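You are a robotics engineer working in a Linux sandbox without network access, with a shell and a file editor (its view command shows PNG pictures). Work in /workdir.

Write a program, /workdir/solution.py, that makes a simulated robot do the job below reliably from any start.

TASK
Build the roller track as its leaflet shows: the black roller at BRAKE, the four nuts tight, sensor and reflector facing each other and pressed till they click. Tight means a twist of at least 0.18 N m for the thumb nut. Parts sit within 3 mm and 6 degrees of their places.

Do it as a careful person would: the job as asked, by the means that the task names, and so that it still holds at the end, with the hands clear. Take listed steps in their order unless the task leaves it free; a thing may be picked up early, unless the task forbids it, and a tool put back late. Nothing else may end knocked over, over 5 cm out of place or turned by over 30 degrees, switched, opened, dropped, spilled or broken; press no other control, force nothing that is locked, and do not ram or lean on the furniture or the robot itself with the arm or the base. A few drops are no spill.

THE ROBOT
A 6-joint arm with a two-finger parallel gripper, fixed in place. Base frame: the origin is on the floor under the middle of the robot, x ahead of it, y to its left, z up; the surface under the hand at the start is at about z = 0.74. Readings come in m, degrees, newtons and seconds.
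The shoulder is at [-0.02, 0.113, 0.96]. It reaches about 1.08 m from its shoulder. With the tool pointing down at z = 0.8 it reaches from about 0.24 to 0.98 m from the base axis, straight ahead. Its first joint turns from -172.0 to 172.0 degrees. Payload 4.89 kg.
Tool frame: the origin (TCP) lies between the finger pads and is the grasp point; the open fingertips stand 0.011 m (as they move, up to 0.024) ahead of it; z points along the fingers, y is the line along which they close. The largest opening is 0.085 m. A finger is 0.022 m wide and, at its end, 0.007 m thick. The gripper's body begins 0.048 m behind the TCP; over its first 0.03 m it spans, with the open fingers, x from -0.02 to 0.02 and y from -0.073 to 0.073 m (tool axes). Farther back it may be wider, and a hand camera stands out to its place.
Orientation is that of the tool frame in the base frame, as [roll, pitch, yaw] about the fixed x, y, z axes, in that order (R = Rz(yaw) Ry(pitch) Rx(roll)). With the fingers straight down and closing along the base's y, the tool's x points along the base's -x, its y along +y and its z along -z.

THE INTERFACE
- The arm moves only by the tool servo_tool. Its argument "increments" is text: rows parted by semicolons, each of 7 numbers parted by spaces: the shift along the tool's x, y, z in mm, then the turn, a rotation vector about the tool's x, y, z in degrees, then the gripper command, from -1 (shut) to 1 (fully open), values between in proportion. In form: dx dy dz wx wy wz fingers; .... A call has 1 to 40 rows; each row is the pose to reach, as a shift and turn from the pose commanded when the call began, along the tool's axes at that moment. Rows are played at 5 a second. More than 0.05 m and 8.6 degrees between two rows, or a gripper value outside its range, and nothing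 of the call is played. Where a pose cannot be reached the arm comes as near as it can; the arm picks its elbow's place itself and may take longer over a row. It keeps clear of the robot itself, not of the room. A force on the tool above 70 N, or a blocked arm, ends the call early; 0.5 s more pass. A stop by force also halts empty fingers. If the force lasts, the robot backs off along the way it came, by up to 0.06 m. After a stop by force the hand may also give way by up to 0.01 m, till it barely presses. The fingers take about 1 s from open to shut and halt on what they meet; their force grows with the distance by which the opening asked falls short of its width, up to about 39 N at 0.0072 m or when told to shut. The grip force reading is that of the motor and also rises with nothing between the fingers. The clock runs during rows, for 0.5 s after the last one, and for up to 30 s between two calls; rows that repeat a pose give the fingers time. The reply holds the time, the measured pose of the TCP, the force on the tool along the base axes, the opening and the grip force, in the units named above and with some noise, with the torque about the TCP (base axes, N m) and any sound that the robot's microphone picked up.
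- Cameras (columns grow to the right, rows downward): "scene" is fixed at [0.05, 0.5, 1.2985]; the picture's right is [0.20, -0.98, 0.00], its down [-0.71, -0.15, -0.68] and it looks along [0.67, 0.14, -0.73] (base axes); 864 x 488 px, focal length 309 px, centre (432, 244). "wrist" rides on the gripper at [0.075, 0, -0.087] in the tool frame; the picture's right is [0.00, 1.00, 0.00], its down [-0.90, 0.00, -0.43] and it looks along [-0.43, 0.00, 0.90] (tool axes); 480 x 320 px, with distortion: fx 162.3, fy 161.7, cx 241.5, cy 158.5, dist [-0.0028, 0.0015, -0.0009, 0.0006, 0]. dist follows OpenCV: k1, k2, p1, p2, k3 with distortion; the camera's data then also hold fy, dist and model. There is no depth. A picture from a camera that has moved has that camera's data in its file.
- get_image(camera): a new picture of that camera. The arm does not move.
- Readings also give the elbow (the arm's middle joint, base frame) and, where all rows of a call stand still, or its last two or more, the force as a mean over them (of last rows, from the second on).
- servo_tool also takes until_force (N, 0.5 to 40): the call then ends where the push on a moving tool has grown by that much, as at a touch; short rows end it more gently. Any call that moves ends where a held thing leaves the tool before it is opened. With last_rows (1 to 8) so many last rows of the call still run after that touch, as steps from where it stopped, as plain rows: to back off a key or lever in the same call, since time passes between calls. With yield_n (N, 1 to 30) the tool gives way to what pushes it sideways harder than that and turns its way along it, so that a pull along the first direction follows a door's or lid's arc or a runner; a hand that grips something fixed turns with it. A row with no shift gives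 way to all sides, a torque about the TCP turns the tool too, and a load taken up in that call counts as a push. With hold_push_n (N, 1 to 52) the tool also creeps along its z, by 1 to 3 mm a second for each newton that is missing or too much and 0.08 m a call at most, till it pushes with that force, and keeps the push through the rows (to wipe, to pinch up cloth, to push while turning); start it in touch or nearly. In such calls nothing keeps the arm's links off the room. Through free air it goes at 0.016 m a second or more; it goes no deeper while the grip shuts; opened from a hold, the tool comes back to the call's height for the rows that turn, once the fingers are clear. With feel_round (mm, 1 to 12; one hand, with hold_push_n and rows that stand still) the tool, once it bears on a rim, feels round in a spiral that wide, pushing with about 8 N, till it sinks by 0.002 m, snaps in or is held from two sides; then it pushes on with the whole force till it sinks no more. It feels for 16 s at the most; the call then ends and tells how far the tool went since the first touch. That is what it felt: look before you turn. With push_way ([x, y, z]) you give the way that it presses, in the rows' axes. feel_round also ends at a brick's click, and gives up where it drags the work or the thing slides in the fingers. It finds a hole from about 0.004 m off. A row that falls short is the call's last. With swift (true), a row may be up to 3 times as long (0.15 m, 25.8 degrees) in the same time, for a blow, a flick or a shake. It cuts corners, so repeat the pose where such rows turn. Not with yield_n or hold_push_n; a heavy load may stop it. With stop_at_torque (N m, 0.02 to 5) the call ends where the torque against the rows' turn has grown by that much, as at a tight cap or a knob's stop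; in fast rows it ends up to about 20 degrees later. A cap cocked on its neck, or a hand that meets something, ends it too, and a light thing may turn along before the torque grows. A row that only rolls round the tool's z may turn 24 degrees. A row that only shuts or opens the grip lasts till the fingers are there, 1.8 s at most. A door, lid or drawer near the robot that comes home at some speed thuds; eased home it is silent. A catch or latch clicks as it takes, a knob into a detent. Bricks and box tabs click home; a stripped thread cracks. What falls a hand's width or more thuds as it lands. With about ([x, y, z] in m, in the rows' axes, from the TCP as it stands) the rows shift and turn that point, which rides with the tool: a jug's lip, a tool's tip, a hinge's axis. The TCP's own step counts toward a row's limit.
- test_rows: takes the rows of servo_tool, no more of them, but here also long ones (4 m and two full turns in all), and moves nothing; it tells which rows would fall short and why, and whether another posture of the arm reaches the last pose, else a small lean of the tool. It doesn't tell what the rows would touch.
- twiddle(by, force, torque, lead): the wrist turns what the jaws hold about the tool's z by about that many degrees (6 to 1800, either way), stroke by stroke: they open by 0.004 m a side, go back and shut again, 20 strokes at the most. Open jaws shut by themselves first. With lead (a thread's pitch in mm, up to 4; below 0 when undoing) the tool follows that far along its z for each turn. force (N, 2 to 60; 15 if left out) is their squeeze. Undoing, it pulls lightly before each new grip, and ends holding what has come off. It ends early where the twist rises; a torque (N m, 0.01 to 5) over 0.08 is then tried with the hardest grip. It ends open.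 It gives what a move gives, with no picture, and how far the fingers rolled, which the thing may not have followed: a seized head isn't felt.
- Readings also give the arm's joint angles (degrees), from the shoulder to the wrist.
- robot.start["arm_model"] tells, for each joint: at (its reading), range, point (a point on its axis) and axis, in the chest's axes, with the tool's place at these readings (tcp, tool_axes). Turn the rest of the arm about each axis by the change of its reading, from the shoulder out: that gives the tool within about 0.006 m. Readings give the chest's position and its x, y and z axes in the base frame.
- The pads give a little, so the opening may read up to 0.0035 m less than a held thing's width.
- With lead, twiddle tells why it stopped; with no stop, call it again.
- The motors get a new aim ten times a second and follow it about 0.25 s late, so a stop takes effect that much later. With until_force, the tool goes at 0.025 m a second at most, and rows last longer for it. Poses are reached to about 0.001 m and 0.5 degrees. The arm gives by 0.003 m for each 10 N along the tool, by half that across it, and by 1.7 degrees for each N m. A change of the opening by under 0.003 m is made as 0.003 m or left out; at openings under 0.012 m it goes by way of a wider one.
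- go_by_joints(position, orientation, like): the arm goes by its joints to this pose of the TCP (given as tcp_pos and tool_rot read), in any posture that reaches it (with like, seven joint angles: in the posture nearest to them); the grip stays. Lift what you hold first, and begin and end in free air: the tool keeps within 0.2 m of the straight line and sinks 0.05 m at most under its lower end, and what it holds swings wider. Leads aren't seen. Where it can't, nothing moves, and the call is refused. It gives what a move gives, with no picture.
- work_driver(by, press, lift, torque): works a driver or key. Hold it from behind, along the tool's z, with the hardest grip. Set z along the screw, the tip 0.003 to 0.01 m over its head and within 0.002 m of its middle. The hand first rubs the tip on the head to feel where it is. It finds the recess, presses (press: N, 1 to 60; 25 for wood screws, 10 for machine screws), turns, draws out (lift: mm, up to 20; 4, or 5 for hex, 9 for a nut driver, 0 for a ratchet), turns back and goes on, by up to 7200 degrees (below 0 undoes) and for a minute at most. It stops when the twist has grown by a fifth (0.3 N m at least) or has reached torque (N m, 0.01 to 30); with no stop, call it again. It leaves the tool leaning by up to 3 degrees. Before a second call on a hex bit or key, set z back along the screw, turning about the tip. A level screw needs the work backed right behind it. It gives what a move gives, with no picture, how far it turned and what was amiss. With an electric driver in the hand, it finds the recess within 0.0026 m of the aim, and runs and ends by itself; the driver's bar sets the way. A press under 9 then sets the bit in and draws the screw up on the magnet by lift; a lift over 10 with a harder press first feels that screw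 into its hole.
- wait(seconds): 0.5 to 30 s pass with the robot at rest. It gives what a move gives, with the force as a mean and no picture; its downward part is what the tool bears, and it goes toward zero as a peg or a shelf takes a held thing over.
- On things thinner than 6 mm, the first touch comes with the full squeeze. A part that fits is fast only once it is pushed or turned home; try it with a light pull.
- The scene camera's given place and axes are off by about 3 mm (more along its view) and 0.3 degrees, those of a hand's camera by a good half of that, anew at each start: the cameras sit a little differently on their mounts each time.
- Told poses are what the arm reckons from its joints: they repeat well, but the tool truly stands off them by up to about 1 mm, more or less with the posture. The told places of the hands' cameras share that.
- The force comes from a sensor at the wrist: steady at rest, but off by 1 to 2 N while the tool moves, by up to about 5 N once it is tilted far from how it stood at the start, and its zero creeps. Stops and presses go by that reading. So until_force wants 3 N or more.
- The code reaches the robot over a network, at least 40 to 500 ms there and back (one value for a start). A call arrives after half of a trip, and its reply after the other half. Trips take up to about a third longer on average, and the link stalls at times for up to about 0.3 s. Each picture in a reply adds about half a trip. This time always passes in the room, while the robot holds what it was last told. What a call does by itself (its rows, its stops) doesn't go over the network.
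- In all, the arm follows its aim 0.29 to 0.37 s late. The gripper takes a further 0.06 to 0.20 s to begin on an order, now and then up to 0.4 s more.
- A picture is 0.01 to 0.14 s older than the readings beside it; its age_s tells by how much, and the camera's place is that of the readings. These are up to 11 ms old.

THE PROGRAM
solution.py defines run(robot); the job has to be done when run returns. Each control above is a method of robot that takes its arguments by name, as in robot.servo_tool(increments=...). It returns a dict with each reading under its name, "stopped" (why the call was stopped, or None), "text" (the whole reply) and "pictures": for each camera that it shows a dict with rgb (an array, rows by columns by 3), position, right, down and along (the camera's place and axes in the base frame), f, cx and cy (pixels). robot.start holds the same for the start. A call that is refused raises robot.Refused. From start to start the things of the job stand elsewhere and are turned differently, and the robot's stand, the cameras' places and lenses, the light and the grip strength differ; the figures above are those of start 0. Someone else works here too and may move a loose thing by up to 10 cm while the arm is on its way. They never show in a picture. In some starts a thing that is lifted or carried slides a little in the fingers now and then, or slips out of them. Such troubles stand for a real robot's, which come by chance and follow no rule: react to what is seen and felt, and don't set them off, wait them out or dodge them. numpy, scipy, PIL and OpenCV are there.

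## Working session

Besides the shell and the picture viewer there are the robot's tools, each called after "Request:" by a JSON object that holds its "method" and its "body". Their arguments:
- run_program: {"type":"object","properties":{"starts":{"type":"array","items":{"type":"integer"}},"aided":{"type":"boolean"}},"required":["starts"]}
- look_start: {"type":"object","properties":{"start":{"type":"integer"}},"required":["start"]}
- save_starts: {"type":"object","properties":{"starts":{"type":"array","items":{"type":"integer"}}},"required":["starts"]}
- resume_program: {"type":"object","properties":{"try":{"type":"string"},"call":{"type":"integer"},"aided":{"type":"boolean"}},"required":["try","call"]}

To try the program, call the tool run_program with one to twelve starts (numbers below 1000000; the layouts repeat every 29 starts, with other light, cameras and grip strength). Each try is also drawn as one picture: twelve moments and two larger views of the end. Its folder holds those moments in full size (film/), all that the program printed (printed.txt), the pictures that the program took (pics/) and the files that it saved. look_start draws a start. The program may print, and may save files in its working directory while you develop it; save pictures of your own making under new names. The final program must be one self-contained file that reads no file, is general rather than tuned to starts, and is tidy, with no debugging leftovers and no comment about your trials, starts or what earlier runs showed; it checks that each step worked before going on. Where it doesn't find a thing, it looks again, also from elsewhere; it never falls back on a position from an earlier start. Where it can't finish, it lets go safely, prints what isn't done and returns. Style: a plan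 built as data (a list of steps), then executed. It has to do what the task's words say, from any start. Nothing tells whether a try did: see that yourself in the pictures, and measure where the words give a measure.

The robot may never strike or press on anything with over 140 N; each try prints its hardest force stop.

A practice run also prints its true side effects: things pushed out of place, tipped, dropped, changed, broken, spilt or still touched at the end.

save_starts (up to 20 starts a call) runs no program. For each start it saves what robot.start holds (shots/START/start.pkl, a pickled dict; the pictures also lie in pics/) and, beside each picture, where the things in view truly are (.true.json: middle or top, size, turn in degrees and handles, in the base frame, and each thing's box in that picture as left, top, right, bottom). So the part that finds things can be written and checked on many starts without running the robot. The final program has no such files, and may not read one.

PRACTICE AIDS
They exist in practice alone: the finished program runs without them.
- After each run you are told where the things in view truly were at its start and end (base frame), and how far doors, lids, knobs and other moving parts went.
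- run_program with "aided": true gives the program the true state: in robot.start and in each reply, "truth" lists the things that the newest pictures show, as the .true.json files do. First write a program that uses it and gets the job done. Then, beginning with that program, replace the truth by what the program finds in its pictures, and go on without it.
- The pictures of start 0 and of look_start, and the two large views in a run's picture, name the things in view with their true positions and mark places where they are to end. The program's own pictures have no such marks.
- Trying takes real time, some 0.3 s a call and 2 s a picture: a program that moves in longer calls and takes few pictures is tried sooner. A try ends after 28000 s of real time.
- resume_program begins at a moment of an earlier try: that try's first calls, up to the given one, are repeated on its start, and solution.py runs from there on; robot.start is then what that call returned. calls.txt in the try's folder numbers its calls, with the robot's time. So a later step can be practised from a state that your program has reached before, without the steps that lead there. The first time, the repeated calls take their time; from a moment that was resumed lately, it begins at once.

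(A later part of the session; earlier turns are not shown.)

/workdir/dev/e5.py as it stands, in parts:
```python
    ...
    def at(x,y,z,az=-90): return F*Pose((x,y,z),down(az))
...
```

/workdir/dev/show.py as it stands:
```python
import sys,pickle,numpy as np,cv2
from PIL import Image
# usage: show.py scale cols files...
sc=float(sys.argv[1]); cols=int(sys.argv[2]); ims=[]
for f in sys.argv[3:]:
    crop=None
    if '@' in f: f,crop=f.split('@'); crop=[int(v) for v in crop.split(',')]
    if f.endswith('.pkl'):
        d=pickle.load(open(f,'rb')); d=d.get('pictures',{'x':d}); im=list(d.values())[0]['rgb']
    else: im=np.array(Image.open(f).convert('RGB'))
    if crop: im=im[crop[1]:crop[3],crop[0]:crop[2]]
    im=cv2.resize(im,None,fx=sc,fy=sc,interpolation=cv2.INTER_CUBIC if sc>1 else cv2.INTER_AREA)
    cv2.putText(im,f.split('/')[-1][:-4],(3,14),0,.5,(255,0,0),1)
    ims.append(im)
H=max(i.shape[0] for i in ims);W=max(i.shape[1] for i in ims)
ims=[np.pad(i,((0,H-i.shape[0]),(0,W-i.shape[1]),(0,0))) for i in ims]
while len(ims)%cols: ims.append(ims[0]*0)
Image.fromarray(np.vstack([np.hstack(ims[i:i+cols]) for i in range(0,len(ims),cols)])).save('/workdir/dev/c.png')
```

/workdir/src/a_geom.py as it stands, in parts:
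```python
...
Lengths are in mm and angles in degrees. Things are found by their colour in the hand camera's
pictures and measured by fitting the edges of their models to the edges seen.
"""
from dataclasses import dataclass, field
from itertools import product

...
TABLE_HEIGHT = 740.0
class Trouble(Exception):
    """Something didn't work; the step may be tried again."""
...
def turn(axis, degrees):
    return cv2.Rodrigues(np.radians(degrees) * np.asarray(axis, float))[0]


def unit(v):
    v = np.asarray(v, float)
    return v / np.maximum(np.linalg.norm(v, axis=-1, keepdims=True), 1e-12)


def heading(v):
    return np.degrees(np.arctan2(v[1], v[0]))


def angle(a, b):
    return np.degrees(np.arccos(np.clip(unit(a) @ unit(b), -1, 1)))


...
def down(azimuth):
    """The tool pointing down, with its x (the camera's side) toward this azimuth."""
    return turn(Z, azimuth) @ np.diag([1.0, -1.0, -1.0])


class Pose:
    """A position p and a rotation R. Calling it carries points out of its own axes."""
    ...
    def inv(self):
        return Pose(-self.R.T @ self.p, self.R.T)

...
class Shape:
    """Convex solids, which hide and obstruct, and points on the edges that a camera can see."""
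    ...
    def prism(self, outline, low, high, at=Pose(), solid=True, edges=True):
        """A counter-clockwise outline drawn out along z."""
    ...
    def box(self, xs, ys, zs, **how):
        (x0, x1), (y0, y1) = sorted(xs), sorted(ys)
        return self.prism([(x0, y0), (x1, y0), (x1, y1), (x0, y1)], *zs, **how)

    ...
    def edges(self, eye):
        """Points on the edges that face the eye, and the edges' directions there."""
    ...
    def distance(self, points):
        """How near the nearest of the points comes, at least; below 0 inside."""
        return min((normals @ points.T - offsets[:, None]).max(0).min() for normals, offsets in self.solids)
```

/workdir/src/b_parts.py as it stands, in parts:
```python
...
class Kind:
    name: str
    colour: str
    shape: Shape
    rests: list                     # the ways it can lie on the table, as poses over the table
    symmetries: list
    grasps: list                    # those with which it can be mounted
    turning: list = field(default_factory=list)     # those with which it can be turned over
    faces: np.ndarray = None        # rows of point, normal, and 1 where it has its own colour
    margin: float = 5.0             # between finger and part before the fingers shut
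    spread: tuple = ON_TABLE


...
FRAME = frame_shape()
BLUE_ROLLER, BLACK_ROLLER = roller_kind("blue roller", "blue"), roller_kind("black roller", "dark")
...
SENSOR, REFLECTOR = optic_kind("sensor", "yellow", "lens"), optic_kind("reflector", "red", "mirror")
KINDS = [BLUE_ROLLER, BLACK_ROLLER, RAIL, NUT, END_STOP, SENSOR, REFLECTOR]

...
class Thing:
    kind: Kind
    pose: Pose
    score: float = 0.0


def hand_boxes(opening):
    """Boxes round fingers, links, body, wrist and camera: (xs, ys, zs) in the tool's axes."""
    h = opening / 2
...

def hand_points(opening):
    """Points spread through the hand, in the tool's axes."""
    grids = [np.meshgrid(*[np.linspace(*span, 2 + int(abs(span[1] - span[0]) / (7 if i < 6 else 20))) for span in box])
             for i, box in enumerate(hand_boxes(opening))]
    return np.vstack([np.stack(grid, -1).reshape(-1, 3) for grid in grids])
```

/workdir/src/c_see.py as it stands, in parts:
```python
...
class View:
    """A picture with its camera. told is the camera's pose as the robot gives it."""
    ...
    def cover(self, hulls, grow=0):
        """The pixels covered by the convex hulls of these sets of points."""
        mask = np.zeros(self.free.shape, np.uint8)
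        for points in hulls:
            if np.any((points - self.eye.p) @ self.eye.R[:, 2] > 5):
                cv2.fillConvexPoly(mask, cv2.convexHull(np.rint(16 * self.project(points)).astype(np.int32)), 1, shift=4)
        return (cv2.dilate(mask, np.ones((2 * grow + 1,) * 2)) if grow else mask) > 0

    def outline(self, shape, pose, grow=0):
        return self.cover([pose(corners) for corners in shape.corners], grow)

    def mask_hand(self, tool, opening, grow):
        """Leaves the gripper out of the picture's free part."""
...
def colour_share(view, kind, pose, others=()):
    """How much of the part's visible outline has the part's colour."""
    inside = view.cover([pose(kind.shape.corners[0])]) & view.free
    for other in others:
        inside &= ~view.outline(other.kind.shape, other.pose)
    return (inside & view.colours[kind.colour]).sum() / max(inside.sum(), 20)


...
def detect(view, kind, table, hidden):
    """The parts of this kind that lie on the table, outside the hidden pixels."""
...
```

```bash
cd /workdir && cat > src/d_arm.py <<'E'
# ---------------------------------------------------------------------------------------------
# Moving
# ---------------------------------------------------------------------------------------------

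class Arm:
    """Moves the tool along straight lines, within the range of the elbow and the wrist."""

    WRIST, OFFSET, LINK = 242, 134, 100     # TCP to wrist centre, and on to the forearm's end
    STRETCH, ROLL = 812, 168

    def __init__(self, robot):
        self.robot, start = robot, robot.start
        self.shoulder = 1000 * np.add(start["chest position"], start["arm_model"]["point"][0])
        self.opening = 85.0
        self.note(start)

    def note(self, reply):
        self.reply, self.width = reply, 1000 * reply["grip_width"]
        self.pose = Pose(1000 * np.array(reply["tcp_pos"]),
                         Rotation.from_euler("xyz", reply["tool_rot"], degrees=True).as_matrix())
        return reply["stopped"]

    def wrist(self, p, z):
        """For a TCP and its z: the first wrist joint's two ends, and the second one's axis."""
        centre = p - self.WRIST * z
        out = centre - self.shoulder
        side = turn(Z, heading(out) - np.degrees(np.arcsin(min(self.OFFSET / np.hypot(*out[:2]), 1)))) @ Y
        axis = unit(np.cross(z, side))
        return centre - self.LINK * axis - np.outer((self.OFFSET, 0), side), axis

    def posture(self, pose):
        """How far the arm is stretched, and the last joint's angle."""
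        x, z = pose.R[:, 0], pose.R[:, 2]
        ends, axis = self.wrist(pose.p, z)
        return np.linalg.norm(ends[0] - self.shoulder), np.degrees(np.arctan2(np.cross(x, axis) @ z, -axis @ x))

    def reaches(self, *poses):
        return all(220 < stretch < self.STRETCH and abs(roll) < self.ROLL for stretch, roll in map(self.posture, poses))

    def drawn_in(self, pose):
        """The pose, brought toward the shoulder as far as it takes to reach it."""
        excess = max(self.posture(pose)[0] - self.STRETCH, 0)
        return pose + 1.08 * excess * unit((self.shoulder - pose.p) * (1, 1, 0))

    def path(self, start, goal, step):
        """The poses of the rows. The last joint turns evenly, so it never passes its limits."""
        rolls = self.posture(start)[1], self.posture(goal)[1]

        def between(t):
            p, z = start.p + t * (goal.p - start.p), unit(start.R[:, 2] + t * (goal.R[:, 2] - start.R[:, 2]))
            x = turn(z, rolls[0] + t * (rolls[1] - rolls[0])) @ -self.wrist(p, z)[1]
            return self.drawn_in(Pose(p, np.c_[x, np.cross(z, x), z]))

        count = 1
        while True:
            poses = [between(k / count) for k in range(1, count)] + [goal]
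            steps = np.array([(a.inv * b).six for a, b in zip([start] + poses, poses)])
            worst = np.max(np.linalg.norm(steps.reshape(-1, 2, 3), axis=2) / (step, 7.5))
            if worst <= 1:
                return poses
            count = max(count + 1, int(count * worst))

    def play(self, poses, **options):
        """Plays the poses as rows; tells why they were stopped, or None."""
        for i in range(0, len(poses), 40):
            rows = [[*(self.pose.inv * pose).six, self.opening / 42.5 - 1] for pose in poses[i:i + 40]]
            text = "; ".join(" ".join(f"{value:.3f}" for value in row) for row in rows)
            if self.note(self.robot.servo_tool(increments=text, **options)):
                break
        return self.reply["stopped"]

    def through(self, *goals, step=35, **options):
        poses = []
        for start, goal in zip((self.pose,) + goals, goals):
            poses += self.path(start, goal, step)
        return self.play(poses + poses[-1:], **options)

    def move(self, *goals, **options):
        """A move on which nothing is to be met."""
        if self.through(*goals, **options):
            raise Trouble(self.reply["stopped"])
        if np.linalg.norm(self.pose.p - goals[-1].p) > 15:
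            raise Trouble("the arm didn't get where it was sent")

    def touch(self, goal, force=6, step=2):
        """Goes slowly toward the goal till the tool meets something; tells whether it did."""
        return bool(self.through(goal, step=step, until_force=force))

    def fingers(self, opening):
        self.opening = float(np.clip(opening, 0, 85))
        self.play([self.pose])

    def push(self, force, seconds, **options):
        """Pushes along the tool's z."""
        return self.play([self.pose] * round(5 * seconds), hold_push_n=force, **options)


E
cat > src/e_bench.py <<'E'
# ---------------------------------------------------------------------------------------------
# What stands where
# ---------------------------------------------------------------------------------------------

class Bench:
    """The frame, the parts on and round it, and the part in the hand, as last seen."""

    def __init__(self, arm):
        self.arm, self.mount, self.table = arm, Pose(), TABLE_HEIGHT
        self.camera = arm.pose.inv * View(arm.robot.start["pictures"]["wrist"]).told
        self.frame = None
        self.front = None       # the frame's first pose, with its y pointing away from the robot
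        self.loose, self.fixtures = [], []
        self.mounted = {}       # seat: pose in the frame's axes
        self.held = None        # its pose is in the tool's axes

    def picture(self):
        view = View(self.arm.robot.get_image(camera="wrist")["pictures"]["wrist"], self.mount)
        view.tool = view.told * self.camera.inv
        view.mask_hand(view.tool, self.arm.width, 7 if self.front is None else 3)
        return view

    def facing(self, target, azimuth, distance, tilt=0):
        """The tool's pose that has the target in the middle of the picture."""
        R = down(azimuth) @ turn(Y, tilt)
        return Pose(target - R @ self.camera(distance * Z), R)

    def toward_robot(self):
        return heading(-self.front.R[:, 1])

    def on_frame(self):
        return [Thing(seat.kind, self.frame * pose) for seat, pose in self.mounted.items()]

    def in_hand(self, view):
        return [Thing(self.held.kind, view.tool * self.held.pose)] if self.held else []

    def obstacles(self, but=None):
        things = [Thing(TRACK, self.frame)] + self.on_frame() + self.loose + self.fixtures
        return [thing for thing in things if thing is not but]

    def clearance(self, tool, opening, obstacles):
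        """How near the hand and the wrist come to the table or to an obstacle."""
        points = tool(hand_points(round(opening)))
        joint = self.arm.wrist(tool.p, tool.R[:, 2])[0]
        least = min(points[:, 2].min() - self.table + 1.5, joint[:, 2].min() - self.table - 65)
        for thing in obstacles:
            shape = thing.kind.shape
            least = min(least, shape.distance(thing.pose.inv(points)), shape.distance(thing.pose.inv(joint)) - 65)
        return least

    def measure_frame(self, view):
        """Follows the frame, which can slide; tells how well it agrees with the picture."""
        others = self.on_frame() + self.in_hand(view)
        pose, agreement, _ = fit([view], FRAME, self.frame, (5, 5, 0.3, 0.05, 0.05, 2), others=others)
        if agreement > 0.55:
            self.frame = Pose([*pose.p[:2], self.table], turn(Z, heading(pose.R[:, 0])))
        return agreement

    def measure_held(self, view):
        """Measures how the part sits in the fingers."""
        kind, expected = self.held.kind, view.tool * self.held.pose
        pose, agreement, _ = fit([view], kind.shape, expected, (5, 0.5, 4, 0.3, 5, 0.5), view.tool.R)
        self.held.pose = view.tool.inv * pose
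        return agreement

    def observe(self):
        """Takes a picture and brings what is known of the loose parts up to date."""
        view = self.picture()
        covering = [Thing(TRACK, self.frame)] + self.on_frame() + self.in_hand(view)
        hidden = view.cover([thing.pose(c) for thing in covering for c in thing.kind.shape.corners], 2)
        for thing in list(self.loose):
            kind = thing.kind
            points = thing.pose(kind.shape.edges(thing.pose.inv(view.eye.p))[0])
            if view.at(view.free & ~hidden, points).mean() > 0.5 and angle(thing.pose.p - view.eye.p, -Z) < 55:
                others = covering + [other for other in self.loose if other is not thing
                                     and np.linalg.norm(other.pose.p - thing.pose.p) < 90]
                pose, agreement, _ = fit([view], kind.shape, thing.pose, kind.spread, others=others)
                if agreement < 0.5 or colour_share(view, kind, pose, others) < 0.45:
                    self.loose.remove(thing)
                    continue
                distance = np.linalg.norm(pose.p - view.eye.p)
                if distance < 1.3 * thing.seen_from:
                    thing.pose, thing.seen_from, thing.score = pose, distance, agreement
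        for thing in self.loose:
            hidden |= view.outline(thing.kind.shape, thing.pose, 2)
        for kind in KINDS:
            self.loose += [thing for thing in detect(view, kind, self.table, hidden) if self.plausible(thing)]
        return view

    def plausible(self, thing):
        """Whether a find lies at arm's length, before the leaflet, and where nothing else does."""
        x, y, _ = self.front.inv(thing.pose.p)
        return (np.hypot(*(thing.pose.p - self.arm.shoulder)[:2]) < 1150 and y < (130 if abs(x) < 215 else 260)
                and all(np.linalg.norm(thing.pose.p - other.pose.p) > 14 for other in self.loose))


E
python3 - <<'E'
import re
p='/workdir/src/b_parts.py'; s=open(p).read()
s=s.replace('''    rests: list                     # the ways it can lie on the table, as poses over the table
    symmetries: list
    grasps: list                    # those with which it can be mounted
''','''    rests: list = None              # the ways it can lie on the table, as poses over the table
    symmetries: list = None
    grasps: list = None             # those with which it can be mounted
''')
s=s.replace('''KINDS = [BLUE_ROLLER''','''TRACK = Kind("frame", "grey", FRAME)
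CRADLE = Kind("cradle", "grey", Shape().box((-25, 25), (-48, 48), (-20, 0)))
LEAFLET = Kind("leaflet", "white", Shape().prism([(135, 0), (260, 0), (260, 300), (215, 300)], -215, 215,
                                                 Pose(R=np.c_[Y, Z, X])))
KINDS = [BLUE_ROLLER''')
s=s.replace('''    score: float = 0.0

''','''    score: float = 0.0
    seen_from: float = np.inf
    sure: bool = False              # whether it is known which way round it lies

''')
s=s.replace('''def hand_points(opening):''','''@cache
def hand_points(opening):''')
open(p,'w').write(s)
p='/workdir/src/a_geom.py'; s=open(p).read()
s=s.replace('from itertools','from functools import cache\nfrom itertools')
s=s.replace('''        """How near the nearest of the points comes, at least; below 0 inside."""
''','''        """How near the nearest of the points comes, up to 20 mm; below 0 inside."""
        corners = np.vstack(self.corners)
        points = points[np.all((points > corners.min(0) - 90) & (points < corners.max(0) + 90), 1)]
''')
s=s.replace('''        return min((normals @ points.T - offsets[:, None]).max(0).min() for normals, offsets in self.solids)''','''        return min((normals @ points.T - offsets[:, None]).max(0).min(initial=90) for normals, offsets in self.solids)''').replace('up to 20 mm','up to 90 mm')
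open(p,'w').write(s)
E
python3 dev/show.py 2 3 runs/007_start2/v04.pkl runs/007_start3/v04.pkl runs/007_start5/v04.pkl runs/007_start3/v06.pkl runs/007_start3/v08.pkl runs/007_start5/v06.pkl
```

```text
(no output)
```

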